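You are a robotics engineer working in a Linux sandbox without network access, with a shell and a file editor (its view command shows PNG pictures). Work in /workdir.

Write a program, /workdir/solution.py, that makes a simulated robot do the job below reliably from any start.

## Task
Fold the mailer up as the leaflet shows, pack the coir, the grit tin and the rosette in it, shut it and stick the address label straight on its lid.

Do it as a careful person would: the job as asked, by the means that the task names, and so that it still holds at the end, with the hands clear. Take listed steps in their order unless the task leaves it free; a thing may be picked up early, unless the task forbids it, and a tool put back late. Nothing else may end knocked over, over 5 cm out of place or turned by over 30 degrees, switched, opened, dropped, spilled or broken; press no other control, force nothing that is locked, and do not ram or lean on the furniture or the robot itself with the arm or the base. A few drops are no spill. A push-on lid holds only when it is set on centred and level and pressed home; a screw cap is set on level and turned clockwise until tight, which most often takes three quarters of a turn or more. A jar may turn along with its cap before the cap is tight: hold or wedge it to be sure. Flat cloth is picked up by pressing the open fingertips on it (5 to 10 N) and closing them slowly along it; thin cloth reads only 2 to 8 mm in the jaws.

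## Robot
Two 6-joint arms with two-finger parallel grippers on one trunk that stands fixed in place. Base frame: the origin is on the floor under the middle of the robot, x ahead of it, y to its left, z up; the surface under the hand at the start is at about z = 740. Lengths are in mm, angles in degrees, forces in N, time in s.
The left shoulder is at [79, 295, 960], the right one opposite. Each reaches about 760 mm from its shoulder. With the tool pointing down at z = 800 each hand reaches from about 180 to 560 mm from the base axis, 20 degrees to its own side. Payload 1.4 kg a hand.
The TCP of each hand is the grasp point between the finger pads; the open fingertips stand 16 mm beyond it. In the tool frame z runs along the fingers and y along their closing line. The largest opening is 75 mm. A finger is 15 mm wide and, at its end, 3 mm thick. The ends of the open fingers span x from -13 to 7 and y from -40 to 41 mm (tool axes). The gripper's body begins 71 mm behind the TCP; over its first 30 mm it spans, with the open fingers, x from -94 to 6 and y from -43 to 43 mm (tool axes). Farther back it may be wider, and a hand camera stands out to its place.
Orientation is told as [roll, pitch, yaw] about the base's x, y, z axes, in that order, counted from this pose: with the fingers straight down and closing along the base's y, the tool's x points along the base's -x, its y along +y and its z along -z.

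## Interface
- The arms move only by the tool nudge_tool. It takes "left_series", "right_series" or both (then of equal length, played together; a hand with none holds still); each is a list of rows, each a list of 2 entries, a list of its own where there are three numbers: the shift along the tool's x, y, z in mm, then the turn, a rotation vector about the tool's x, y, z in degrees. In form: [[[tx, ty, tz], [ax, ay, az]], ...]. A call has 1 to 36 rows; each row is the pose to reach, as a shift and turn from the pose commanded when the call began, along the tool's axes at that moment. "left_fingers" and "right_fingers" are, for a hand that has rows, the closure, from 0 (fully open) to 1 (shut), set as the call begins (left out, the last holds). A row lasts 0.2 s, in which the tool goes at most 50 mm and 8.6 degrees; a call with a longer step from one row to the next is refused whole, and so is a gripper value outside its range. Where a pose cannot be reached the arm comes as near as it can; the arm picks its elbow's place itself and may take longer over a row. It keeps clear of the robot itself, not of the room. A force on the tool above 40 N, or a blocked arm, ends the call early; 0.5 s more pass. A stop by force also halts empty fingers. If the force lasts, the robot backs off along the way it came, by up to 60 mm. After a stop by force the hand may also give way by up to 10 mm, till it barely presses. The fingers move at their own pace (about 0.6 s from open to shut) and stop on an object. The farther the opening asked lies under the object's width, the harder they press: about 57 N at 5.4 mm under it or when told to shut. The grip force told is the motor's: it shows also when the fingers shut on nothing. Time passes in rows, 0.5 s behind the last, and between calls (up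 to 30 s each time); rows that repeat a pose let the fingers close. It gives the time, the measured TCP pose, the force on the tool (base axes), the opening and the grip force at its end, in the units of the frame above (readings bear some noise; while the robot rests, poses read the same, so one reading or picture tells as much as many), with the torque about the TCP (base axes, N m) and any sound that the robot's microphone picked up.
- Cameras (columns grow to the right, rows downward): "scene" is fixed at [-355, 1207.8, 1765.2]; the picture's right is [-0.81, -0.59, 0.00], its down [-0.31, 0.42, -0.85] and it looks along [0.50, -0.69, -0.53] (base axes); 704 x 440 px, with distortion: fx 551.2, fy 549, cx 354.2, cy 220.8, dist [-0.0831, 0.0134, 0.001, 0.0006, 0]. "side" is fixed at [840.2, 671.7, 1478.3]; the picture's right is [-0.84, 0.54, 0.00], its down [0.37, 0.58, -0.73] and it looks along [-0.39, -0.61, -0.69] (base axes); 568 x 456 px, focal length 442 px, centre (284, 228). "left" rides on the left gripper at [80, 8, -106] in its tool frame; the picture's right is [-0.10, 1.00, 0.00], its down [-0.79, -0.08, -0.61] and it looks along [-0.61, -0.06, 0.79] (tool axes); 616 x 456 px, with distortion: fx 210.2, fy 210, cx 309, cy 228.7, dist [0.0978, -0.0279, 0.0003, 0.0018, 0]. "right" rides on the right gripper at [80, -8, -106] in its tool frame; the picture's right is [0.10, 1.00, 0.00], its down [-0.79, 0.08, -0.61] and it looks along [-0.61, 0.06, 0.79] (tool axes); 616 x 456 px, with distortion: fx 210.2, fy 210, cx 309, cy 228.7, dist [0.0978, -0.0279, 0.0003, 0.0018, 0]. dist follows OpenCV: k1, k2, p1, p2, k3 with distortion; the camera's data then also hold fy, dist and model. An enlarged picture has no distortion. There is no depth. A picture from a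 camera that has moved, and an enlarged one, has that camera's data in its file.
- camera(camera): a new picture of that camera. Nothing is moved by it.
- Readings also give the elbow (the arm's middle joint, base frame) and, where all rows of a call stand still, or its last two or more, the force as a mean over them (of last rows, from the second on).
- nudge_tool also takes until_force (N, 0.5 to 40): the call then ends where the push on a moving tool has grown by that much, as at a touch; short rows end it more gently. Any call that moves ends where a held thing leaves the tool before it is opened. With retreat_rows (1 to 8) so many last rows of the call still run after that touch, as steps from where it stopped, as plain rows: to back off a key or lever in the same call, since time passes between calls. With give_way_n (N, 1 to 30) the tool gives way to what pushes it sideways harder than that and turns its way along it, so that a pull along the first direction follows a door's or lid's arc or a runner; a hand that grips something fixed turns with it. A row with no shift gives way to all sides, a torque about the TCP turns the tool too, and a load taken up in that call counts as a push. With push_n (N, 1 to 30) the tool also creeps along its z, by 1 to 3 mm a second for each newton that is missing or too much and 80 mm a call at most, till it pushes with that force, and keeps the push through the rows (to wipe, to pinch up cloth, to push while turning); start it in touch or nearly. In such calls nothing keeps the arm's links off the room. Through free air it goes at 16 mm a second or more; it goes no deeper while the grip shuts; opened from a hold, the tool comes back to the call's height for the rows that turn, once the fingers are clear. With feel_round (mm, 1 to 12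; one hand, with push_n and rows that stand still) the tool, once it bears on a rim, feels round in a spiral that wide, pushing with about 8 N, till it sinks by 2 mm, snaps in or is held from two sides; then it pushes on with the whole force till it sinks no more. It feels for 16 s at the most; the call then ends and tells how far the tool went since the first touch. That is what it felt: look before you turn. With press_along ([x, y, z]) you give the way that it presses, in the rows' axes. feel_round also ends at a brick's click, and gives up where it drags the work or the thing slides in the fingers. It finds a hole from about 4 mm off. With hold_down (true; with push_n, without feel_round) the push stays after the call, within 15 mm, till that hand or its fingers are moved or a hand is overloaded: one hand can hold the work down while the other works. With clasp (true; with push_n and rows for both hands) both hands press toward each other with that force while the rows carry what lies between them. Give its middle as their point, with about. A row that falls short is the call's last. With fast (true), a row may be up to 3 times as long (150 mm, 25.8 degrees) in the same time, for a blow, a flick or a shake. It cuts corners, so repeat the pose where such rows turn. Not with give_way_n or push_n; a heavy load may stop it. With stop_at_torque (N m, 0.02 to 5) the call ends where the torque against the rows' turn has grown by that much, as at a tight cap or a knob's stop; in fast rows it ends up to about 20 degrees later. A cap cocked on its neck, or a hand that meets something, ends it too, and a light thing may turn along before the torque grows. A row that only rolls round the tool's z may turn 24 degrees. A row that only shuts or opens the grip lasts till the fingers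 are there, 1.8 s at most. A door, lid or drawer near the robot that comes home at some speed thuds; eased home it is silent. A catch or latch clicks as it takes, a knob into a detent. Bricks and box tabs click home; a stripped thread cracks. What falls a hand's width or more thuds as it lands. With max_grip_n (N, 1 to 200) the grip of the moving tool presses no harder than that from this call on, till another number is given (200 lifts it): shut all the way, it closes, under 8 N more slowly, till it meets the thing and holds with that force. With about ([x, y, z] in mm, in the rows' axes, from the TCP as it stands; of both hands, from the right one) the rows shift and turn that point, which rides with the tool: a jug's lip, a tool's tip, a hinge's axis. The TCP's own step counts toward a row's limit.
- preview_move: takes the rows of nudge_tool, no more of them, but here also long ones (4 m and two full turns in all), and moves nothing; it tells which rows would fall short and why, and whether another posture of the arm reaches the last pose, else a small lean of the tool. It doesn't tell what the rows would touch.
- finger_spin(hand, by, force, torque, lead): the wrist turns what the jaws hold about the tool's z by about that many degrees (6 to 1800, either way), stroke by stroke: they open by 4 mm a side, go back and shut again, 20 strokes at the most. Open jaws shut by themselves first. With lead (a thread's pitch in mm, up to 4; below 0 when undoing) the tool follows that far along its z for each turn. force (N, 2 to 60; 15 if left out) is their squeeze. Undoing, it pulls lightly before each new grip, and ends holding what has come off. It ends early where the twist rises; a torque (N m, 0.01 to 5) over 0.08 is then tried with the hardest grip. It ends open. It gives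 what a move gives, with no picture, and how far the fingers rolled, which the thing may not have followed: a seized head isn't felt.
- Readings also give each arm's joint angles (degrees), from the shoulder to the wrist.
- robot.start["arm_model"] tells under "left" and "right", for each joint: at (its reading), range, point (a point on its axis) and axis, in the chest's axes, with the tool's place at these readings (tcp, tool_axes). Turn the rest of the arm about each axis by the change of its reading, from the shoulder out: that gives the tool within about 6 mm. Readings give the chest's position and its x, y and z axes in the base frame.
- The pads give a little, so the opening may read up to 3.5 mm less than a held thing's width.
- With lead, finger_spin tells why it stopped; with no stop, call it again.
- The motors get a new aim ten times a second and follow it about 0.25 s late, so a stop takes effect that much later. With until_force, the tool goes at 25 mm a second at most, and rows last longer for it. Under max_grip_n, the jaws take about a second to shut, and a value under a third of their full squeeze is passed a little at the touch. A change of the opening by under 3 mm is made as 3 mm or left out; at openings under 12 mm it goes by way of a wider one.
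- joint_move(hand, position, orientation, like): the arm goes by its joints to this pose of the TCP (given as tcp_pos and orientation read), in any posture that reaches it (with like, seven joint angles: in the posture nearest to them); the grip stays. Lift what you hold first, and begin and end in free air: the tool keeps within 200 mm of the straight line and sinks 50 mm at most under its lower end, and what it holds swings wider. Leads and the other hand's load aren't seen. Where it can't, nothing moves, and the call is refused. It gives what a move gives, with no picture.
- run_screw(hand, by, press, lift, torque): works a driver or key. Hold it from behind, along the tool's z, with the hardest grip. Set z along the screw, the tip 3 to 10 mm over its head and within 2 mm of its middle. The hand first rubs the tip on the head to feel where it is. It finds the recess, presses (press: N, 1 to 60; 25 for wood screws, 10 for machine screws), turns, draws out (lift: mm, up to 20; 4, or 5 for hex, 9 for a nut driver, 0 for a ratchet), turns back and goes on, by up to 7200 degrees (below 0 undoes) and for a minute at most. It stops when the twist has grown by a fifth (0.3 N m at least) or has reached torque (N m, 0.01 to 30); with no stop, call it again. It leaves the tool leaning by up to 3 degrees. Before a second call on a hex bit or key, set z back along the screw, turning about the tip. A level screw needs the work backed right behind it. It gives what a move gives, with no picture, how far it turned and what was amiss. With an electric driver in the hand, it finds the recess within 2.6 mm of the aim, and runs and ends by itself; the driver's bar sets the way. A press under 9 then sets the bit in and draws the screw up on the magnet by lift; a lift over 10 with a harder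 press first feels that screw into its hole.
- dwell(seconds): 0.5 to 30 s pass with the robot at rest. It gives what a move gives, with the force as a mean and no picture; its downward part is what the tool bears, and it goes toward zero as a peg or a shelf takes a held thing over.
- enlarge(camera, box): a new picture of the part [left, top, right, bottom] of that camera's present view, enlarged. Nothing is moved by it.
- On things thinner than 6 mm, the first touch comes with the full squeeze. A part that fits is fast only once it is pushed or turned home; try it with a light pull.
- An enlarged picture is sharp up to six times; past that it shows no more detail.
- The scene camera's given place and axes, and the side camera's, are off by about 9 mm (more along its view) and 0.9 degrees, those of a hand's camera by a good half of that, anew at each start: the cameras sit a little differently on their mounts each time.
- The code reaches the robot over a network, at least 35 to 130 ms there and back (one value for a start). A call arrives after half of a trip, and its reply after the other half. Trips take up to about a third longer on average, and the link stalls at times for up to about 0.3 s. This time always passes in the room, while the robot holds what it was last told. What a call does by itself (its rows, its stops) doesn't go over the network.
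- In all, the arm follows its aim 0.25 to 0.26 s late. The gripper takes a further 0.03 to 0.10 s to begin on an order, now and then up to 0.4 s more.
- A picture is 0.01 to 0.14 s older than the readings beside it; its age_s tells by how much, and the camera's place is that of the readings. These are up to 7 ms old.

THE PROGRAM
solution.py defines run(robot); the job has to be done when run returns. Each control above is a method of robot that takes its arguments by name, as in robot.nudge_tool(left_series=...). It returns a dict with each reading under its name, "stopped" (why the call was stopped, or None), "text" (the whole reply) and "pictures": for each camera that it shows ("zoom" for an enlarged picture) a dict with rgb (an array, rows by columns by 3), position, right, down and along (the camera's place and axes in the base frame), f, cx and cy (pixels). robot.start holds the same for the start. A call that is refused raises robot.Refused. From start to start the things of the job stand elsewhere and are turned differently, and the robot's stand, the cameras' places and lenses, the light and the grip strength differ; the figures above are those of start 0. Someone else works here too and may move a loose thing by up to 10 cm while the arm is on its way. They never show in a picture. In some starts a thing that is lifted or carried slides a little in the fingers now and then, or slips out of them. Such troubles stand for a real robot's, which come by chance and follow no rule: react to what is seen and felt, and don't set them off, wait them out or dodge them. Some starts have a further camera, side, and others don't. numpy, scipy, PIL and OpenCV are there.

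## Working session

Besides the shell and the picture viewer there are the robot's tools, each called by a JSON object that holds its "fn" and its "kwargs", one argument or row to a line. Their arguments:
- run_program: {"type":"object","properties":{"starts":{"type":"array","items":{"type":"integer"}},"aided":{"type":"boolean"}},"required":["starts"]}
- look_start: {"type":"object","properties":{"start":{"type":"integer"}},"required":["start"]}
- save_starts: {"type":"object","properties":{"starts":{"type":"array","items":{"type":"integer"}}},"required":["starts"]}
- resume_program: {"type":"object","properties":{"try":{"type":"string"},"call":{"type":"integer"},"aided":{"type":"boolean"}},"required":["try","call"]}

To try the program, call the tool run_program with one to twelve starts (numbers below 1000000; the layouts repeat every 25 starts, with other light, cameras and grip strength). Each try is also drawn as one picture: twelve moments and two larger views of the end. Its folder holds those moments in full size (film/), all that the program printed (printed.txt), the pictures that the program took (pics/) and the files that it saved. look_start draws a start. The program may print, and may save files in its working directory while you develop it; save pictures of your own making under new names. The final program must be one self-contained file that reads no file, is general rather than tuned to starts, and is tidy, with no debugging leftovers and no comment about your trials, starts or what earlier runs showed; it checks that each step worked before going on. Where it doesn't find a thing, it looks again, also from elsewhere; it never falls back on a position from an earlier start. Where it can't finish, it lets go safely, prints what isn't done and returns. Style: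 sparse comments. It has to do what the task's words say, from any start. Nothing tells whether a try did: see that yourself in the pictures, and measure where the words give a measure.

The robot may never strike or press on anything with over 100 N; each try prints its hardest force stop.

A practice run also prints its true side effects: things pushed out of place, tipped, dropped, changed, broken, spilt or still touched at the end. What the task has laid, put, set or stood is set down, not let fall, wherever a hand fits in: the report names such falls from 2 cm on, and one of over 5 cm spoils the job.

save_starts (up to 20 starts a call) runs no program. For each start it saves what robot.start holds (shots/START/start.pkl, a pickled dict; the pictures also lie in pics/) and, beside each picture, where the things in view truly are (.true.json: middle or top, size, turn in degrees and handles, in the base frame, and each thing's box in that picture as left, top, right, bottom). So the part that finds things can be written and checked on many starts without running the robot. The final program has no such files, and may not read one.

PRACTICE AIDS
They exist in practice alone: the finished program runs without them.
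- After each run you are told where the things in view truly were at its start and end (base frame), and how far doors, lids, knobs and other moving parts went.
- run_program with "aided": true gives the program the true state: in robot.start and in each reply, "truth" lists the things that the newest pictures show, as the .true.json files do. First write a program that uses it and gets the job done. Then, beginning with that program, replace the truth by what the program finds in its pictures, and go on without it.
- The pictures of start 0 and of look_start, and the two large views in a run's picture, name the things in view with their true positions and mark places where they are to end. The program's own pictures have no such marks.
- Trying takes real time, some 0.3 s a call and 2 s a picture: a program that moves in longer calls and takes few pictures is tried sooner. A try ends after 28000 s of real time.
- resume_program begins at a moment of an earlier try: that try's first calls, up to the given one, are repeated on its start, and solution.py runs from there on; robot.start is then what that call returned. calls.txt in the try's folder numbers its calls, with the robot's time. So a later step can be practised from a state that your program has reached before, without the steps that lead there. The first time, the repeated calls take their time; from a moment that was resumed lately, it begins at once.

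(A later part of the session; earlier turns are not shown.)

```bash
cd /workdir && W=170 ./sg 181_start84 take_wing | grep -v " sett " | head -110
```

```text
== take_wing /41 t=50
42 drag:32 trav L 11 133 93 F -1 0 0 w0 R 7 128 90 F -3 6 0 w0
43 drag:32 LOOK L q0.43 err 1 -1 r-0.2 t0 
44 drag:34 go L 14 130 16 F -1 1 2 w0 R 7 132 16 F -1 1 3 w0
45 drag:35 feel L 13 130 4 F 0 1 4 w0
46 drag:35 feel L 13 130 3 F 0 1 11 w0
47 drag:35 feel R 6 132 5 F -1 1 7 w0
48 drag:35 feel R 6 132 5 F 2 -1 12 w0
49 drag:40 shif L 5 129 3 F 7 2 10 w0 R 25 129 6 F -7 5 7 w0 yaw=-10
50 drag:40 shif L -2 131 3 F 7 0 10 w0 R 28 127 6 F -9 4 9 w0 x=306 y=78 yaw=-4
51 drag:42 shif L -21 136 72 F 0 0 -3 w0 R 44 122 63 F 0 -1 -3 w0
52 drag:43 trav L -52 213 172 F 1 0 -2 w0 R -17 220 176 F 5 -2 1 w0
53 drag:43 trav L -52 210 172 F -1 0 2 w0 R -26 222 171 F 5 -1 1 w0
54 drag:43 LOOK L q0.39 err -1 -1 r-0.1 t0 
55 drag:32 trav L 2 132 92 F -5 0 0 w0 R 5 135 90 F -5 5 0 w0
56 drag:32 trav L 8 133 90 F -5 0 0 w0 R 8 136 91 F -5 4 1 w0
57 drag:32 LOOK L q0.42 err 0 2 r0.2 t0 
58 drag:34 go L 8 137 12 F -1 0 3 w0 R 6 135 15 F -1 1 3 w0
59 drag:35 feel L 7 137 3 F -1 0 6 w0
60 drag:35 feel L 7 137 4 F 0 -1 12 w0
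61 drag:35 feel R 6 135 5 F 0 1 7 w0
62 drag:35 feel R 7 136 5 F 1 -1 12 w0
63 drag:40 shif L 5 136 4 F 6 0 11 w0 R 15 136 6 F -8 4 6 w0
64 drag:40 shif L 4 136 3 F 6 0 11 w0 R 17 136 6 F -9 3 8 w0
65 drag:40 shif L 4 136 4 F 7 0 10 w0 R 19 135 6 F -7 2 8 w0 yaw=-0
66 drag:42 shif L -10 139 72 F 0 1 -2 w0 R 40 127 65 F 0 -1 -3 w0 x=309
67 drag:43 trav L -46 216 169 F 0 -1 -4 w0 R -33 216 173 F 3 -2 0 w0
68 drag:43 LOOK L q0.40 err -1 0 r0.5 t0 
69 drag:32 trav L 0 135 91 F -4 1 1 w0 R 8 133 94 F -5 5 0 w0
70 drag:32 trav L 7 135 91 F -5 0 2 w0 R 9 137 92 F -1 0 2 w0
71 drag:32 LOOK L q0.43 err 0 1 r0.6 t0 
72 drag:34 go L 8 137 17 F 0 0 3 w0 R 8 137 16 F -1 0 3 w0
73 drag:35 feel L 8 137 5 F 0 0 3 w0
74 drag:35 feel L 7 137 3 F 0 0 12 w0
75 drag:35 feel R 7 139 4 F -2 1 7 w0
76 drag:35 feel R 7 138 5 F 1 -1 12 w0
77 drag:40 shif L 6 136 4 F 4 -1 11 w0 R 8 139 6 F -7 3 7 w0
78 drag:40 shif L 5 136 4 F 5 0 10 w0 R 10 139 6 F -9 4 7 w0
79 drag:40 shif L 7 136 4 F 6 -1 10 w0 R 11 139 6 F -9 4 8 w0
80 drag:42 shif L 1 137 70 F 0 0 -3 w0 R 30 131 63 F 0 1 -3 w0 x=311 yaw=2
81 drag:43 trav L -39 215 173 F 0 0 -4 w0 R -44 219 176 F 3 -2 1 w0
82 drag:43 LOOK L q0.41 err 0 -1 r-0.3 t0 
83 approach:74 trav L 197 124 80 F -9 2 0 w75
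84 approach:74 trav L 207 123 84 F -9 2 0 w75
85 pry:51 LOOK L q0.43 err 1 -2 r-0.1 t0 
86 pry:51 go L 205 124 30 F 1 0 3 w75
89 pry:51 go L 206 122 15 F -1 1 3 w75
90 pry:51 feel L 206 123 5 F -1 0 8 w74.8
91 pry:51 feel L 207 123 6 F 0 0 12 w74.8
92 pry:53 shif L 204 116 5 F -8 6 6 w75
93 pry:54 shif L 205 117 4 F 5 -1 7 w75
94 pry:55 shif L 204 118 2 F -1 0 20 w74.8
95 pry:58 turn L 204 116 2 F -4 4 23 w74.8
96 pry:58 turn L 203 115 2 F -1 7 24 w74.8
97 pry:60 jaws L 206 110 2 F 0 6 23 w71.8
98 pry:62 turn L 208 103 19 F 2 -7 18 w44.2 Lwin=15
99 pry:63 jaws L 208 112 28 F 1 -5 21 w74 y=81
100 pry:63 shif L 205 120 40 F 8 -5 -2 w75
101 approach:74 trav L 199 166 98 F -11 -4 0 w46
102 pinch_wing:71 LOOK L q0.44 err -2 0 r-0.1 t0 Lwin=17/15
103 pinch_wing:73 go L 194 156 33 F -6 -1 3 w46
106 pinch_wing:73 feel L 195 156 22 F -5 -1 4 w45.8
107 pinch_wing:73 feel L 195 156 22 F -2 2 7 w45.8
108 pinch_wing:75 go L 195 156 22 F 2 4 5 w45.8
111 pinch_wing:75 shif L 195 128 22 F 0 6 6 w46
112 pinch_wing:77 jaws L 196 128 26 F -3 0 4 w1.9 Lwin=32 y=74
== raise_back /112 t=158
113 raise_back:113 trav R -42 32 74 F -2 6 1 w0
114 raise_back:113 trav R -36 28 71 F -2 6 1 w0
115 raise_back:115 go R -33 28 18 F -1 0 3 w0
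116 raise_back:115 hold R -32 28 7 F -3 1 8 w0
117 raise_back:115 hold R -32 28 8 F -4 -1 12 w0
118 raise_back:115 hold R -34 28 7 F -3 -3 18 w0
119 raise_back:115 hold R -34 29 6 F -4 -1 24 w0
120 raise_back:116 go L 142 137 103 F -2 -1 3 w1.9 back=42 lid=7 Lwin=18 x=314
121 raise_back:116 unho R -30 26 33 F -1 0 -2 w0 lid=4 y=71
122 raise_back:118 go L 146 139 101 F -10 -3 2 w1.9 R -19 33 44 F -5 6 1 w0 Lwin=22 Rout=-3 x=378 y=77 tilt=2
123 raise_back:118 go R -20 34 17 F -2 2 3 w0
124 raise_back:118 hold R -20 34 7 F -3 2 7 w0 Lwin=20 Rout=1 x=380 tilt=0
125 raise_back:118 hold R -20 34 7 F -2 -1 11 w0
126 raise_back:118 hold R -21 34 5 F -3 0 22 w0
127 raise_back:119 go L 47 138 121 F -1 10 12 w2.2 back=82 lid=28 Lwin=5
128 raise_back:119 unho R -30 43 25 F 3 -6 -3 w0
129 raise_back:120 go R -23 208 131 F 0 0 -3 w0
130 raise_back:121 go L -1 138 92 F -2 11 12 w2.9 R 59 217 133 F -6 3 -1 w0 Lwin=-5
== crease_back /130 t=196
131 crease_back:125 LOOK R q0.21 err 1 1 r-0.2 t0 back=111/82? lid=46/29? Lwin=7/-5
FAILED crease_back the mailer is not to be seen as it should be
  ALL back 82 | lid 29 | left wing -5 | M [379.5  77.9] 2
134 release:595 jaws L -15 135 72 F 1 3 1 w30.8 lid=49 Lwin=26 x=374
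135 release:597 go L -16 137 72 F 2 -1 -4 w30.8 Lwin=23 !! left h..(row 1: joint 6 at its end ; short by 12.0 mm and 0.0 degrees)
136 release:597 go L 0 138 85 F 3 0 -2 w30.8 Lwin=17 x=366 yaw=7 !! left h..(row 2: joint 6 at its end ; short by 14.0 mm and 0.0 degrees)
137 release:597 go R 56 218 152 F 1 0 -2 w0
138 approach:74 trav R -44 214 173 F 3 0 0 w0 back=94
139 take_stock:603 LOOK R q0.35 err 2 -1 r0.1 t0 back=120/94 lid=5/48 tuck=8/0 Lwin=-10/17 Rwin=-17/1
140 approach:74 trav L 127 109 168 F -4 0 -4 w1.9 back=37 lid=4 Lwin=46 Lout=-9 Rinn=3 x=259 y=118 yaw=37 tilt=11
141 approach:74 trav L 127 108 170 F 5 -3 0 w1.9 x=256
142 take_stock:603 LOOK L q0.09 err 49 -127 r-41.1 t10 back=129/37 lid=-11/3 tuck=18/0 Lwin=-16/46 Lout=1/-10 Rwin=-17/1?
143 look:63 go L 125 109 170 F 1 -1 -2 w1.9 x=253 y=120
144 look:63 trav L 125 109 170 F 1 -1 -2 w1.9
145 take_stock:603 LOOK L q0.10 err 47 -121 r-38.7 t10 back=126/37 lid=-8/3 tuck=19/0 Lwin=-12/47 Lout=1/-10 Rwin=-17/1?
146 look:63 go L 127 106 169 F 1 -1 -1 w1.9
147 look:63 trav L 115 108 196 F -1 -2 -6 w2.1 back=40 lid=-8 Lout=-17 x=249 y=122 tilt=15
148 take_stock:603 LOOK L q0.08 err 55 -113 r-38.7 t15 back=129/40 lid=3/-8 tuck=4/0 Lwin=-9/47 Lout=0/-17 Rwin=-23/1?
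149 look:63 go L 114 108 197 F 1 -2 -2 w1.9
150 look:63 trav L 101 113 221 F 0 1 -6 w1.9 lid=-18 Lwin=53 Rinn=1 x=246 y=125 yaw=33 tilt=23
FAILED stock the mailer is not to be seen as it should be
```

```bash
cd /workdir && for s in 85 36 80 75 42 28 79 81 95 99 40; do echo "## $s"; W=170 ./sg 181_start$s raise_back raise_front | grep -E "raise_back:(116|118|119|121) go|crease_back:125|FAILED|^out"; done; for s in 51 53 60 61 65 67 68 69 71 77 82 87; do echo "## 180 $s"; W=170 ./sg 180_start$s raise_back raise_front | grep -E "raise_back:(118|120) go|crease_back:124"; done
```

```text
## 85
196 raise_back:116 go L 151 140 103 F -5 -2 5 w2.1 back=40 lid=10 Lwin=18
198 raise_back:118 go L 153 138 105 F -8 0 2 w2.1 R -24 27 43 F -4 3 2 w0 back=42 lid=4 x=396 y=-12 yaw=4
199 raise_back:118 go R -23 26 17 F 0 -1 2 w0
203 raise_back:119 go L 49 140 126 F 0 11 11 w2.1 back=84 lid=26 Lwin=3 x=398
206 raise_back:121 go L -35 146 85 F 1 2 7 w2.1 R 58 188 132 F -7 1 -2 w0 lid=13 Lwin=-6 x=401 y=-29
207 crease_back:125 LOOK R q0.26 err 2 0 r-0.3 t0 back=136/88? lid=13/13 Lwin=-3/-6
FAILED crease_back the mailer is not to be seen as it should be
230 raise_back:118 go L 112 134 121 F 1 1 3 w2.1 R -71 -17 40 F -4 2 2 w0 back=64 lid=6 Lwin=1 x=444 yaw=23
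231 raise_back:118 go R -73 -28 15 F -2 0 3 w0 Lwin=-2 x=451 y=-29 yaw=27
236 raise_back:119 go L 56 128 125 F 1 -2 12 w2.1 front=-0 back=101 Lwin=-28 x=456 y=-8 yaw=35 tilt=1
239 raise_back:121 go L -26 132 83 F 0 1 6 w2.1 R 8 221 132 F -7 0 -2 w0 lid=12 Lwin=-13 x=412 y=-1 yaw=11
240 crease_back:125 LOOK R q0.27 err 1 -3 r0.1 t0 back=138/100? lid=9/12 Lwin=2/-13
FAILED crease_back the mailer is not to be seen as it should be
## 36
125 raise_back:116 go L 141 138 106 F -6 -2 2 w1.9 back=44 lid=5 Lwin=17 x=313
127 raise_back:118 go L 146 139 106 F -8 -1 1 w1.9 R -24 27 43 F -5 6 1 w0 x=399 y=42 yaw=4
128 raise_back:118 go R -29 28 16 F 0 0 3 w0
132 raise_back:119 go L 34 142 125 F 1 4 12 w1.9 back=98 lid=10 Lwin=2
135 raise_back:121 go L -34 142 84 F -5 13 9 w2.1 R 61 208 132 F -7 3 -1 w0 Lbe=-3 Lwin=-5 Rbe=-3 x=397 y=37 yaw=1
136 crease_back:125 LOOK R q0.25 err 3 -3 r-0.9 t0 back=137/99? lid=11/10 Lwin=-2/-5
FAILED crease_back the mailer is not to be seen as it should be
158 raise_back:118 go L 102 139 123 F 6 4 0 w1.9 R -35 18 39 F -5 4 2 w0 back=66 lid=3 Lbe=-0 Lwin=14 Lout=2 Rout=-7 x=407 y=33 yaw=10 tilt=5
159 raise_back:118 go R -39 15 15 F 0 0 5 w0 Ltop=2 Rout=-3 x=414 y=35
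165 raise_back:119 go L 39 132 123 F 0 -2 11 w2.1 back=104 lid=1 Lwin=-10 y=43 yaw=15
168 raise_back:121 go L -31 131 84 F -1 1 8 w2.1 R 25 218 131 F -9 2 -1 w0 lid=9 Lbe=-3 Lout=0 Rbe=-3 x=408 y=46 yaw=7
169 crease_back:125 LOOK R q0.28 err 0 -3 r-0.5 t0 back=136/105? lid=11/9 Lwin=-4/-9
out 9.265444559558027
## 80
82 raise_back:116 go R 143 138 103 F -3 -3 4 w2.2 back=41 lid=9 Rwin=18 x=314 yaw=0
84 raise_back:118 go L -11 40 43 F -4 3 1 w0 R 146 138 102 F -2 2 2 w2 Lout=-3 Ltop=-2 Rwin=24 x=403 y=-21 yaw=-7 tilt=3
85 raise_back:118 go L -14 42 16 F -1 1 3 w0 Linn=-2
89 raise_back:119 go R 37 137 123 F -1 11 10 w2.2 back=88 lid=22 Rwin=8 x=412 y=-18
92 raise_back:121 go L 64 195 130 F -6 0 -1 w0 R -36 142 83 F 1 1 6 w2.2 lid=12 Lbe=-2 Rbe=-2 Rwin=-5 x=418 y=0 yaw=-7
93 crease_back:125 LOOK L q0.33 err 1 4 r0.1 t0 back=135/93? lid=13/12 Rwin=-7/-5
out 19.82596655371549
## 75
89 raise_back:116 go L 146 140 103 F -2 -4 5 w2.1 back=38 lid=12 Lwin=18 x=288
91 raise_back:118 go L 150 135 104 F -9 -1 0 w2.1 R -28 25 41 F -4 4 1 w0 x=386 y=-8
92 raise_back:118 go R -30 28 16 F -2 2 4 w0
97 raise_back:119 go L 50 140 125 F 0 9 12 w2.1 back=81 lid=30 Lwin=2
100 raise_back:121 go L -37 144 85 F -2 1 8 w2.1 R 64 190 129 F -6 2 0 w0 lid=14 Lwin=-6 y=-26
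101 crease_back:125 LOOK R q0.39 err -1 -2 r-0.7 t0 back=135/83? lid=14/14 Lwin=-5/-6
out 24.24592905028146
## 42
75 raise_back:116 go R 141 140 102 F -4 0 3 w2.1 back=42 lid=7 Rwin=18 x=314
77 raise_back:118 go L -37 27 42 F -6 4 1 w0 R 144 134 105 F -7 0 2 w2.1 back=44 x=411 y=-5 yaw=-10
78 raise_back:118 go L -38 28 16 F -1 1 3 w0
83 raise_back:119 go R 32 141 123 F -1 7 13 w2.1 back=98 lid=10 Rwin=0
86 raise_back:121 go L 50 203 132 F -8 0 -2 w0 R -33 143 84 F 1 1 7 w2.1 lid=10 Lbe=-3 Rbe=-3 Rwin=-7 x=404 y=5
87 crease_back:125 LOOK L q0.41 err 0 2 r0.1 t0 back=136/101? lid=11/10 Rwin=-5/-7
out 16.52792752542965
## 28
206 raise_back:116 go L 146 139 106 F -5 -3 4 w2 back=42 lid=8 Lwin=18 x=311 yaw=-4
208 raise_back:118 go L 147 138 107 F -12 -2 2 w2 R -19 29 43 F -4 4 1 w0 x=394 y=24 yaw=2
209 raise_back:118 go R -22 29 17 F -1 1 3 w0
213 raise_back:119 go L 39 142 125 F 0 8 12 w2.2 back=90 lid=20 Lwin=5 x=398
216 raise_back:121 go L -33 145 84 F 1 2 6 w2.2 R 70 191 131 F -8 2 0 w0 lid=11 Lbe=-2 Lwin=-5 Rbe=-2 x=393 y=5
217 crease_back:125 LOOK R q0.43 err 2 -2 r-0.2 t0 back=137/94? lid=11/11 Lwin=-5/-5
out 23.52683537018782
## 79
81 raise_back:116 go L 144 134 101 F -4 -3 4 w2.2 back=41 lid=8 Lwin=17 x=313
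83 raise_back:118 go L 148 135 100 F -9 -3 2 w2.2 R -19 27 45 F -5 5 2 w0 x=365 y=93 yaw=8
84 raise_back:118 go R -21 30 18 F -2 0 2 w0 Lwin=19 Rout=-2
88 raise_back:119 go L 48 137 121 F -1 8 11 w2.2 back=83 lid=27 Lwin=3
91 raise_back:121 go L -3 138 92 F -5 6 12 w2.3 R 51 214 133 F -8 3 -1 w0 lid=55 Lwin=-7
92 crease_back:125 LOOK R q0.27 err 0 0 r-0.3 t0 back=104/82? lid=53/56 Lwin=-8/-7
out 5.886474662017634
## 81
91 raise_back:116 go R 144 139 104 F -4 -3 4 w2 back=42 lid=8 Rwin=18
93 raise_back:118 go L -34 27 43 F -3 6 1 w0 R 145 137 105 F -11 -3 1 w2 x=360 y=-25 yaw=4
94 raise_back:118 go L -35 28 16 F -1 1 3 w0
99 raise_back:119 go R 28 142 123 F 0 8 12 w2 back=100 lid=9 Rwin=3 y=-22 yaw=6
102 raise_back:121 go L 58 201 129 F -6 2 0 w0 R -34 144 84 F 0 1 6 w2 Lbe=-3 Rbe=-3 Rwin=-6 x=351 y=-11
103 crease_back:125 LOOK L q0.36 err 1 1 r-0.0 t0 back=135/102? lid=12/7? Rwin=-5/-6
out 18.7679793686954
## 95
93 raise_back:116 go L 140 134 104 F -5 -3 2 w2.1 back=45 lid=5 Lwin=18 x=297
95 raise_back:118 go L 142 133 108 F -9 1 1 w2.1 R -27 35 40 F -2 2 -2 w0 back=42 x=398 y=-43 yaw=4 tilt=2
96 raise_back:118 go R -28 31 17 F 0 0 4 w0 y=-45
100 raise_back:119 go L 34 137 121 F 3 7 7 w2.1 back=100 lid=7 Lwin=1 y=-42
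103 raise_back:121 go L -28 139 82 F 2 0 5 w2.1 R 53 209 131 F -7 1 -1 w0 lid=9 Lbe=-2 Lwin=-8 Rbe=-2 x=396 y=-49
104 crease_back:125 LOOK R q0.43 err 0 -3 r-0.5 t0 back=136/102? lid=10/9 Lwin=-5/-8
out 11.392534290398627
## 99
104 raise_back:116 go R 143 139 105 F -4 -3 5 w2.2 back=41 lid=9 Rwin=18 x=316
106 raise_back:118 go L -21 32 39 F 2 -4 -3 w0 R 149 134 104 F -11 -1 2 w2.2 x=377 y=6 yaw=-1
107 raise_back:118 go L -22 30 17 F -1 1 2 w0
112 raise_back:119 go R 45 139 125 F -2 9 14 w2.2 back=85 lid=25 Rwin=1
115 raise_back:121 go L 71 193 132 F -6 1 -1 w0 R -35 143 85 F 0 1 8 w2.2 lid=12 Rwin=-7 x=374 y=21 yaw=4
116 crease_back:125 LOOK L q0.42 err 3 0 r0.1 t0 back=135/88? lid=13/12 Rwin=-5/-7
out 18.36670543714588
## 40
94 raise_back:116 go L 143 138 103 F -5 -4 2 w2 back=43 lid=7 Lwin=18 yaw=-2
96 raise_back:118 go L 147 135 104 F -10 -2 2 w2 R -29 32 40 F 0 0 -1 w0 x=400 y=4 yaw=4
97 raise_back:118 go R -28 31 16 F -2 1 3 w0
101 raise_back:119 go L 39 140 122 F -1 8 13 w2 back=95 lid=14 Lwin=2 x=403
104 raise_back:121 go L -31 142 82 F 0 3 7 w2 R 61 200 133 F -8 2 -2 w0 Lbe=-3 Lwin=-7 Rbe=-3 x=397 y=-8
105 crease_back:125 LOOK R q0.44 err 1 -2 r-0.5 t0 back=138/101? lid=10/10 Lwin=-5/-7
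out 17.40729244639034
## 180 51
86 raise_back:118 go L 44 140 124 F -1 13 11 w2.1 back=86 lid=23 Lwin=3
89 raise_back:120 go L -33 145 85 F 0 2 8 w2.3 R 62 191 133 F -7 1 -2 w0 lid=12 Lwin=-5 x=398 y=-34
90 crease_back:124 LOOK R q0.43 err 2 -1 r-0.2 t0 back=136/92? lid=11/12 Lwin=-5/-5
## 180 53
268 raise_back:118 go L 34 140 127 F 2 6 7 w2 back=99 lid=8 Lwin=1
271 raise_back:120 go L -33 142 88 F 1 3 6 w2 R 58 204 131 F -7 1 0 w0 Lwin=-6 x=399 y=15 yaw=1
272 crease_back:124 LOOK R q0.30 err 0 -2 r0.2 t0 back=135/100? lid=10/9 Lwin=0/-6
## 180 60
98 raise_back:118 go L 48 137 124 F -1 12 12 w2 back=83 lid=27 Lwin=2 x=398
101 raise_back:120 go L -35 141 82 F -1 2 7 w2 R 59 197 130 F -7 1 1 w0 lid=13 Lwin=-7 y=-21
102 crease_back:124 LOOK R q0.44 err 1 -2 r-0.6 t0 back=136/87? lid=13/13 Lwin=-5/-7
## 180 61
113 raise_back:118 go L 37 141 124 F 0 7 14 w2 back=95 lid=13 Lwin=3
116 raise_back:120 go L -32 143 84 F -1 2 7 w2.1 R 63 198 130 F -7 2 0 w0 Lbe=-3 Lwin=-5 Rbe=-3 x=380 y=38
117 crease_back:124 LOOK R q0.29 err 2 -3 r-0.8 t0 back=137/98? lid=10/9 Lwin=-12/-5
## 180 65
100 raise_back:118 go L 49 138 124 F 0 10 12 w2.1 back=83 lid=27 Lwin=1
103 raise_back:120 go L -33 143 84 F -1 1 7 w2.3 R 69 193 134 F -7 2 -1 w0 lid=13 Lwin=-6 x=393 y=-14 yaw=-0
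104 crease_back:124 LOOK R q0.29 err 0 -1 r-1.0 t0 back=136/86? lid=13/13 Lwin=-5/-6
## 180 67
86 raise_back:118 go R 37 138 125 F -3 12 14 w2 back=90 lid=20 Rwin=2
89 raise_back:120 go L 55 201 132 F -8 0 -1 w0 R -39 141 84 F 1 1 6 w2.2 lid=12 Lbe=-2 Rbe=-2 Rwin=-7 y=6
90 crease_back:124 LOOK L q0.45 err 0 1 r-0.4 t0 back=135/97? lid=13/12 Rwin=-5/-7
## 180 68
98 raise_back:118 go L 46 139 123 F -1 8 13 w2 back=88 lid=21 Lwin=2
101 raise_back:120 go L -30 142 83 F -2 2 7 w2.2 R 70 195 131 F -6 2 -1 w0 lid=11 Lwin=-7 y=8
102 crease_back:124 LOOK R q0.42 err 1 0 r0.2 t0 back=135/91? lid=12/11 Lwin=-5/-7
## 180 69
99 raise_back:118 go R 44 139 125 F 0 10 11 w2 back=86 lid=24 Rwin=3
102 raise_back:120 go L 65 194 131 F -7 2 -2 w0 R -34 143 84 F -1 1 7 w2 lid=12 Rwin=-6 y=3
103 crease_back:124 LOOK L q0.30 err 3 0 r0.4 t0 back=134/91? lid=14/12 Rwin=-1/-6
## 180 71
98 raise_back:118 go L 36 137 122 F 0 10 13 w2 back=96 lid=13 Lwin=2
101 raise_back:120 go L -32 140 81 F 0 2 7 w2 R 47 204 128 F -8 0 -1 w0 lid=10 Lbe=-3 Lwin=-8 Rbe=-3 x=404 y=-44
102 crease_back:124 LOOK R q0.45 err 2 -2 r-0.4 t0 back=138/102? lid=10/10 Lwin=-5/-8
## 180 77
121 raise_back:118 go L 44 143 125 F 0 6 13 w2 back=88 lid=22 Lwin=2
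124 raise_back:120 go L -37 142 83 F 1 9 7 w2.2 R 53 201 129 F -7 1 -1 w0 Lbe=-2 Lwin=-6 Rbe=-2 x=409 y=-34
125 crease_back:124 LOOK R q0.39 err 1 -2 r0.6 t0 back=137/89? lid=11/21? Lwin=-5/-6
## 180 82
85 raise_back:118 go L 43 141 126 F 0 9 12 w2 back=88 lid=22 Lwin=2
88 raise_back:120 go L -36 145 85 F -1 3 9 w2 R 63 192 131 F -7 2 -1 w0 lid=12 Lbe=-2 Lwin=-6 Rbe=-2 y=15
89 crease_back:124 LOOK R q0.29 err 0 -1 r0.6 t0 back=136/92? lid=12/12 Lwin=-5/-6
## 180 87
111 raise_back:118 go L 41 140 123 F 0 6 13 w2.2 back=95 lid=14 Lwin=1
114 raise_back:120 go L -29 143 81 F 1 1 6 w2.2 R 54 202 131 F -7 2 0 w0 Lbe=-3 Lwin=-6 Rbe=-3 x=397 y=22 yaw=-2
115 crease_back:124 LOOK R q0.39 err 2 -2 r-0.9 t0 back=137/98? lid=10/10 Lwin=-5/-6
```

```bash
cd /workdir && W=170 ./sg 181_start81 shut_box | grep -v " sett " | head -50; W=170 ./sg 181_start99 pack | grep -v " sett " | head -70
```

```text
== shut_box /432 t=761
433 approach:74 trav L -47 215 171 F -6 0 -2 w30.4
434 pinch_tuck:476 LOOK L q0.55 err 3 0 r-0.8 t0 lid=-5/-5? tuck=48/51? Rinn=92/99
435 approach:74 trav L 78 11 291 F -7 7 -5 w74.9
436 pinch_tuck:483 LOOK R q0.48 err 2 1 r-0.7 t0 Rinn=92/99
437 pinch_tuck:483 go L 94 12 263 F -1 0 2 w74.9
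440 pinch_tuck:485 go L 27 14 201 F -7 7 -1 w74.9 lid=16 tuck=79
441 pinch:480 insi L 36 13 197 F -7 8 -1 w66 lid=11 tuck=87 x=402 y=9
442 pinch:480 insi L 40 14 189 F -9 8 0 w55.8 lid=8 tuck=100
443 pinch:480 insi L 36 14 174 F -6 4 4 w43.9 lid=11 tuck=119
444 pinch:482 LOOK L q0.42 err 3 1 r-0.0 t0 lid=9/11 tuck=118/119
445 pinch:480 insi L 30 14 158 F -1 0 6 w37.3 tuck=131
446 pinch:480 insi L 21 13 142 F 7 -6 5 w32.3 lid=21 tuck=144
447 pinch:482 LOOK L q0.44 err 2 2 r-0.1 t0 lid=21/21 tuck=144/144 Rtop=87/81
448 lower_lid:492 insi L 6 14 130 F 4 -5 5 w32.3 lid=34 Rwin=87
449 lower_lid:492 insi L -4 15 116 F 3 -4 4 w32.3 lid=46
450 lower_lid:494 LOOK R q0.44 err 1 1 r-0.2 t0 lid=46/46 tuck=143/145 Rtop=87/81
451 lower_lid:494 LOOK L q0.39 err 1 3 r-0.2 t0 lid=46/46 tuck=145/145 Rtop=87/81
452 lower_lid:492 insi L -10 14 103 F 1 -2 3 w32.3 lid=56
453 lower_lid:492 insi L -15 14 93 F 0 1 6 w32.7 lid=63 x=404
454 lower_lid:492 insi L -17 14 81 F -4 4 4 w32.7 lid=72
455 lower_lid:494 LOOK R q0.37 err 1 1 r-0.2 t0 lid=71/72 tuck=145/146
456 lower_lid:494 LOOK L q0.42 err 1 4 r-0.0 t0 lid=71/72 tuck=145/146
FAILED shut_box sabotage
  ALL front 91 | back 91 | lid 72 | tuck 146 | left front ear 90 | left back ear 90 | left wing 89 | left outer 90 | left top 86 | left inner 93 | right front ear 90 | ri
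459 release:595 jaws L -19 13 84 F 0 0 1 w60.7 lid=60 tuck=119 x=409
460 release:597 go L -20 14 146 F 1 -1 -6 w61.1 lid=27 tuck=115 Rwin=85 x=383 y=7 tilt=10
461 release:595 jaws R -39 209 167 F 1 -1 1 w58.1
462 release:597 go R -40 212 201 F 1 -1 -2 w58.1
463 approach:74 trav L 101 20 172 F 0 -4 -1 w60.1 lid=13 tuck=109 x=367 y=131 yaw=94 tilt=36
464 take_stock:603 LOOK L q0.19 err -70 0 r-90.1 t40 back=56/90 lid=39/13 tuck=164/109 Lwin=58/89 Rwin=80/85 Rtop=87/81
465 look:63 go L 94 21 172 F 0 -1 -2 w60.1 lid=-0 y=137 tilt=22
466 look:63 trav L 94 21 172 F 0 -1 -2 w60.1
467 take_stock:603 LOOK L q0.17 err -123 -22 r-91.0 t25 back=69/90 lid=63/-1 tuck=202/109 Lwin=86/89 Rwin=93/85 Rtop=87/81
468 look:63 go L 92 21 172 F 0 0 -2 w60.1 lid=-4 tilt=19
469 look:63 trav L 90 22 196 F 1 -6 0 w60.1 x=343 y=139
470 take_stock:603 LOOK L q0.21 err -140 -14 r-92.9 t20 back=83/90 lid=74/-5 tuck=178/109 Lwin=96/89 Rwin=84/85 Rtop=87/81
471 approach:74 trav L 91 23 173 F 2 9 -4 w60.1 x=440 y=41 yaw=88
472 take_stock:603 LOOK L q0.20 err -132 -66 r-90.2 t20 back=78/90 lid=103/-6 tuck=197/109 Lwin=68/89 Rwin=102/85
473 look:63 go L 91 23 173 F 1 2 -2 w60.1
474 look:63 trav L 91 23 173 F 1 2 -2 w60.1
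475 take_stock:603 LOOK L q0.18 err -133 -53 r-90.9 t20 back=72/90 lid=105/-6 tuck=180/109 Lwin=65/89 Rwin=92/85
476 approach:74 trav L 91 19 170 F -2 -5 -1 w60.1 lid=-7 x=366 y=-23 yaw=91 tilt=16
477 take_stock:603 LOOK L q0.20 err -133 -34 r-92.0 t19 back=107/90 lid=80/-7 tuck=139/110 Lwin=74/89 Rwin=95/85 Rtop=87/81
478 look:63 go L 90 20 170 F 0 -2 -2 w60.1
479 look:63 trav L 90 20 170 F -1 -2 -2 w60.1
480 take_stock:603 LOOK L q0.20 err -134 -30 r-91.7 t18 back=105/90 lid=86/-7 tuck=143/110 Lwin=75/89 Rwin=95/85 Rtop=87/81
481 look:63 go L 90 20 170 F 0 -1 -2 w60.1
482 look:63 trav L 90 22 195 F -3 -6 -1 w60.1 x=347
483 take_stock:603 LOOK L q0.16 err -150 -47 r-91.1 t18 back=71/90 lid=106/-8 tuck=179/110 Lwin=75/89 Rwin=95/85 Rtop=87/81
== pack /312 t=553
313 aside:366 trav L -15 264 111 F 0 -1 3 w39.6
316 close_in:100 trav L 228 206 83 F -13 2 -1 w74.7
317 SPY grit tin err [ 2.9 -1.4]  [625.0, 229.0, 760.0] 0
318 fetch:359 go L 226 201 49 F -1 2 2 w74.7
321 fetch:359 go L 227 204 19 F 0 0 3 w74.7
323 fetch:359 feel L 227 204 11 F -5 0 6 w74.4
324 fetch:361 go L 228 203 12 F -3 1 7 w74.4
325 fetch:361 jaws L 230 204 13 F 0 0 5 w50
326 fetch:362 go L 231 204 64 F 2 0 -4 w50
327 aside:366 trav L -13 270 100 F 6 -2 -2 w50
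328 aside:366 trav L -16 267 108 F 1 0 -4 w50
329 approach:74 trav L 2 9 108 F -6 5 0 w50
330 put:369 LOOK R q0.41 err 1 2 r-0.0 t0 Ltop=87/81 Linn=91/98
332 put:369 LOOK L q0.36 err 1 -1 r-0.1 t0 Ltop=87/81 Linn=91/98
333 put:371 go L -2 10 14 F -2 1 1 w50
334 put:374 go L -3 0 12 F -4 4 3 w50
335 put:375 jaws L -2 0 11 F -2 2 1 w57.7
336 put:375 go L 0 7 110 F 0 -2 -4 w57.7
337 aside:366 trav L -17 262 108 F 5 0 0 w57.7
338 close_in:100 trav L 103 239 80 F -12 2 0 w74.7 Lwin=-3 x=410 y=16 yaw=-5 tilt=6
339 SPY rosette err [ 1.1 -1.7]  [544.0, 249.0, 766.0] 0
340 fetch:359 go L 150 241 46 F -10 2 0 w67 x=399 y=-8 yaw=3 tilt=30
343 fetch:359 go L 122 243 17 F -3 1 2 w67 x=428 tilt=65
344 fetch:359 feel L 105 242 10 F -5 1 3 w66.6 x=450 y=-5 tilt=82
345 fetch:359 feel L 105 241 10 F -3 0 6 w66.6
346 fetch:361 go L 105 242 11 F -2 0 4 w66.6
347 fetch:361 jaws L 108 243 11 F -5 1 2 w41.8
348 fetch:362 go L 108 242 66 F 2 -1 -3 w41.8
349 aside:366 trav L -52 290 103 F 6 -1 1 w41.8
350 aside:366 trav L -48 289 108 F 2 0 -4 w41.8
351 approach:74 trav L -43 79 107 F 2 -1 1 w41.8 back=90
352 put:369 LOOK R q0.11 err 58 26 r-3.6 t82 Ltop=87/81 Linn=91/98
353 look:63 go R -119 194 169 F 0 0 0 w30.3
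354 look:63 trav R -114 192 170 F -5 1 -2 w30.3
355 put:369 LOOK R q0.11 err 58 18 r-3.4 t82 Ltop=87/81 Linn=91/98
356 look:63 go R -114 192 170 F -2 0 0 w30.3
357 look:63 trav R -136 190 192 F 3 0 -2 w30.3
358 put:369 LOOK R q0.14 err 58 23 r-3.4 t82 Ltop=87/81 Linn=91/98
359 look:63 go R -137 190 193 F 2 0 -1 w30.3
360 look:63 trav R -161 188 218 F 4 2 0 w30.3
361 rise:376 go L -43 81 107 F 0 0 0 w41.8
362 aside:366 trav L -50 290 110 F 2 -1 -2 w41.8
363 carry:382 trav L 110 240 87 F -12 4 0 w41.8 lid=-11
364 carry:382 go L 107 241 18 F -1 0 3 w41.8
the mailer is not to be seen as it should be
365 pack:406 jaws L 105 241 15 F -1 0 0 w53.6
366 rise:376 go L 110 241 100 F 2 0 -3 w53.6
367 aside:366 trav L -51 290 109 F 6 -2 0 w53.6
368 approach:74 trav L -61 44 137 F -4 5 0 w0
369 unpacked:386 LOOK L q0.14 err 59 22 r-3.6 t82 Linn=91/98
370 look:63 go L -59 42 142 F 1 0 -4 w0
371 look:63 trav L -85 241 168 F 6 -1 0 w0
372 unpacked:386 LOOK L q0.12 err 59 31 r-4.2 t82 Ltop=87/81 Linn=91/98
373 look:63 go L -86 241 169 F 3 0 0 w0
374 look:63 trav L -109 243 194 F 6 -1 1 w0
375 unpacked:386 LOOK L q0.12 err 58 20 r-7.5 t82 Ltop=87/81 Linn=91/98
376 look:63 go L -110 243 194 F 2 0 0 w0
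377 look:63 trav L -136 244 219 F 1 0 -2 w0
FAILED pack the mailer is not to be seen as it should be
  ALL front 89 | back 90 | lid -11 | left front ear 90 | left back ear 90 | left outer 90 | left top 81 | left inner 98 | right front ear 90 | right back ear 90 | right w
380 release:597 go L -136 250 254 F -1 -1 -4 w0
381 release:595 jaws R -164 187 219 F 4 1 1 w58.5
382 release:597 go R -163 190 253 F -2 -1 -3 w58.5
383 approach:74 trav L -93 240 172 F 1 0 2 w0
384 take_stock:603 LOOK L q0.16 err 59 49 r-4.3 t82 back=103/90? lid=-18/-11? tuck=1/0? Lwin=2/-2? Ltop=87/81 Linn=91/98 Rwin=9/3?
385 look:63 go L -93 240 171 F -1 0 1 w0
386 look:63 trav L -93 240 171 F -1 0 0 w0
387 take_stock:603 LOOK L q0.17 err 59 49 r-4.4 t82 back=104/90? lid=-19/-11? tuck=1/0? Lwin=1/-2? Ltop=87/81 Linn=91/98 Rwin=8/3?
388 look:63 go L -93 239 171 F 0 0 1 w0
```

```bash
cd /workdir && W=170 ./sg 181_start79 pack | grep -v " sett " | sed -n 1,125p | grep -v "aside\|scout:"
```

```text
== pack /256 t=492
258 close_in:100 trav L -154 479 85 F 3 4 0 w75.1
259 SPY coir err [1.8 5.5] r-0.5 [260.0, 475.0, 760.0] 0
260 fetch:359 go L -154 481 51 F 1 0 3 w68
263 fetch:359 go L -150 483 17 F -1 1 3 w68
264 fetch:359 feel L -150 483 13 F -2 0 6 w67.9
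265 fetch:361 go L -149 484 15 F 2 2 -4 w68
266 fetch:361 jaws L -151 483 15 F 2 2 -1 w43.2
267 fetch:362 go L -145 486 72 F 0 2 -3 w43.2
270 approach:74 trav L 0 -65 104 F -7 8 -1 w43.2
271 put:369 LOOK R q0.37 err -2 -1 r-0.2 t0 
274 put:369 LOOK L q0.41 err -2 1 r-0.3 t0 
275 put:371 go L -6 -57 19 F 0 0 3 w43.2
276 put:374 go L -6 -57 16 F -6 6 3 w43.2
277 put:375 jaws L -6 -57 15 F -6 6 2 w51.1
278 put:375 go L 2 -51 115 F 0 0 -3 w51.1
280 close_in:100 trav L -66 454 87 F -3 -2 2 w75.1
281 SPY grit tin err [1.4 1.6]  [343.0, 457.0, 760.0] 0
282 fetch:359 go L -65 453 52 F -2 0 2 w75.1
285 fetch:359 go L -66 452 17 F -1 0 4 w75.1
287 fetch:359 feel L -66 452 13 F -4 -2 5 w74.9
288 fetch:359 feel L -66 452 13 F -5 -2 9 w74.9
289 fetch:361 go L -66 452 14 F 0 0 -1 w74.9
290 fetch:361 jaws L -64 454 15 F 0 0 -1 w49.7
291 fetch:362 go L -60 455 72 F 0 1 -3 w49.7
293 approach:74 trav L -1 9 101 F -8 6 -1 w49.7
294 put:369 LOOK R q0.41 err -2 -1 r-0.5 t0 Linn=91/97
297 put:369 LOOK L q0.29 err -1 4 r-0.5 t0 Linn=91/97
298 put:371 go L -5 18 16 F -2 1 2 w49.7
299 put:374 go L -4 8 12 F -7 6 0 w49.7
300 put:375 jaws L -4 8 12 F -1 1 1 w57.8
301 put:375 go L 0 11 113 F 0 -1 -3 w57.8 lid=-14
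303 close_in:100 trav L 15 439 83 F -7 -2 0 w74.7
304 SPY rosette err [2.4 3.8]  [424.0, 438.0, 766.0] 0
305 fetch:359 go L 15 440 49 F 1 0 2 w66.8
307 fetch:359 go L 16 438 17 F -1 0 3 w66.8
308 fetch:359 feel L 15 438 12 F -3 -1 6 w66.4
309 fetch:361 go L 15 438 13 F 0 0 3 w66.6
310 fetch:361 jaws L 17 439 13 F -3 -1 2 w44.3
311 fetch:362 go L 17 439 69 F 0 1 0 w19.4 !! row 5 (left hand): the held thing left the tool
the rosette slipped
312 pack:406 jaws L 17 440 69 F 0 0 0 w31.7
313 rise:376 go L 21 441 102 F 1 0 -2 w31.7
315 approach:74 trav L -17 24 137 F -2 4 0 w0
316 unpacked:386 LOOK L q0.48 err -1 -2 r-0.8 t0 
317 SPY coir err [ 1.  -4.5] r-0.6 [399.0, -44.0, 754.0] 0
317 SPY grit tin err [-0.4 -3.2]  [403.0, 17.0, 754.0] 0
317 SPY rosette None
319 SPY rosette None
321 SPY rosette None
323 SPY rosette None
325 SPY rosette None
327 SPY rosette None
329 SPY rosette None
331 SPY rosette None
333 SPY rosette None
335 SPY rosette None
337 close_in:100 trav L 18 437 80 F -7 -3 0 w74.5
338 SPY rosette None
339 close_in:102 go L 21 437 141 F 1 0 -4 w74.5
341 SPY rosette None
343 SPY rosette None
345 SPY rosette None
347 SPY rosette None
349 SPY rosette None
351 SPY rosette None
353 SPY rosette None
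355 SPY rosette None
357 SPY rosette None
not found: rosette
358 pack:406 jaws L -137 469 195 F 0 -1 1 w12.1
359 rise:376 go L -137 469 195 F 2 1 2 w12.1
361 approach:74 trav L -18 19 136 F -5 4 0 w0
362 unpacked:386 LOOK L q0.53 err -1 -1 r-0.6 t0 
363 SPY coir err [ 0.3 -2.6] r-0.3 [399.0, -44.0, 754.0] 0
363 SPY grit tin err [-1.3 -1.2]  [403.0, 17.0, 754.0] 0
363 SPY rosette None
365 SPY rosette None
367 SPY rosette None
369 SPY rosette None
371 SPY rosette None
373 SPY rosette None
375 SPY rosette None
377 SPY rosette None
379 SPY rosette None
381 SPY rosette None
383 close_in:100 trav L 17 435 80 F -6 -2 1 w75.1
384 SPY rosette None
```

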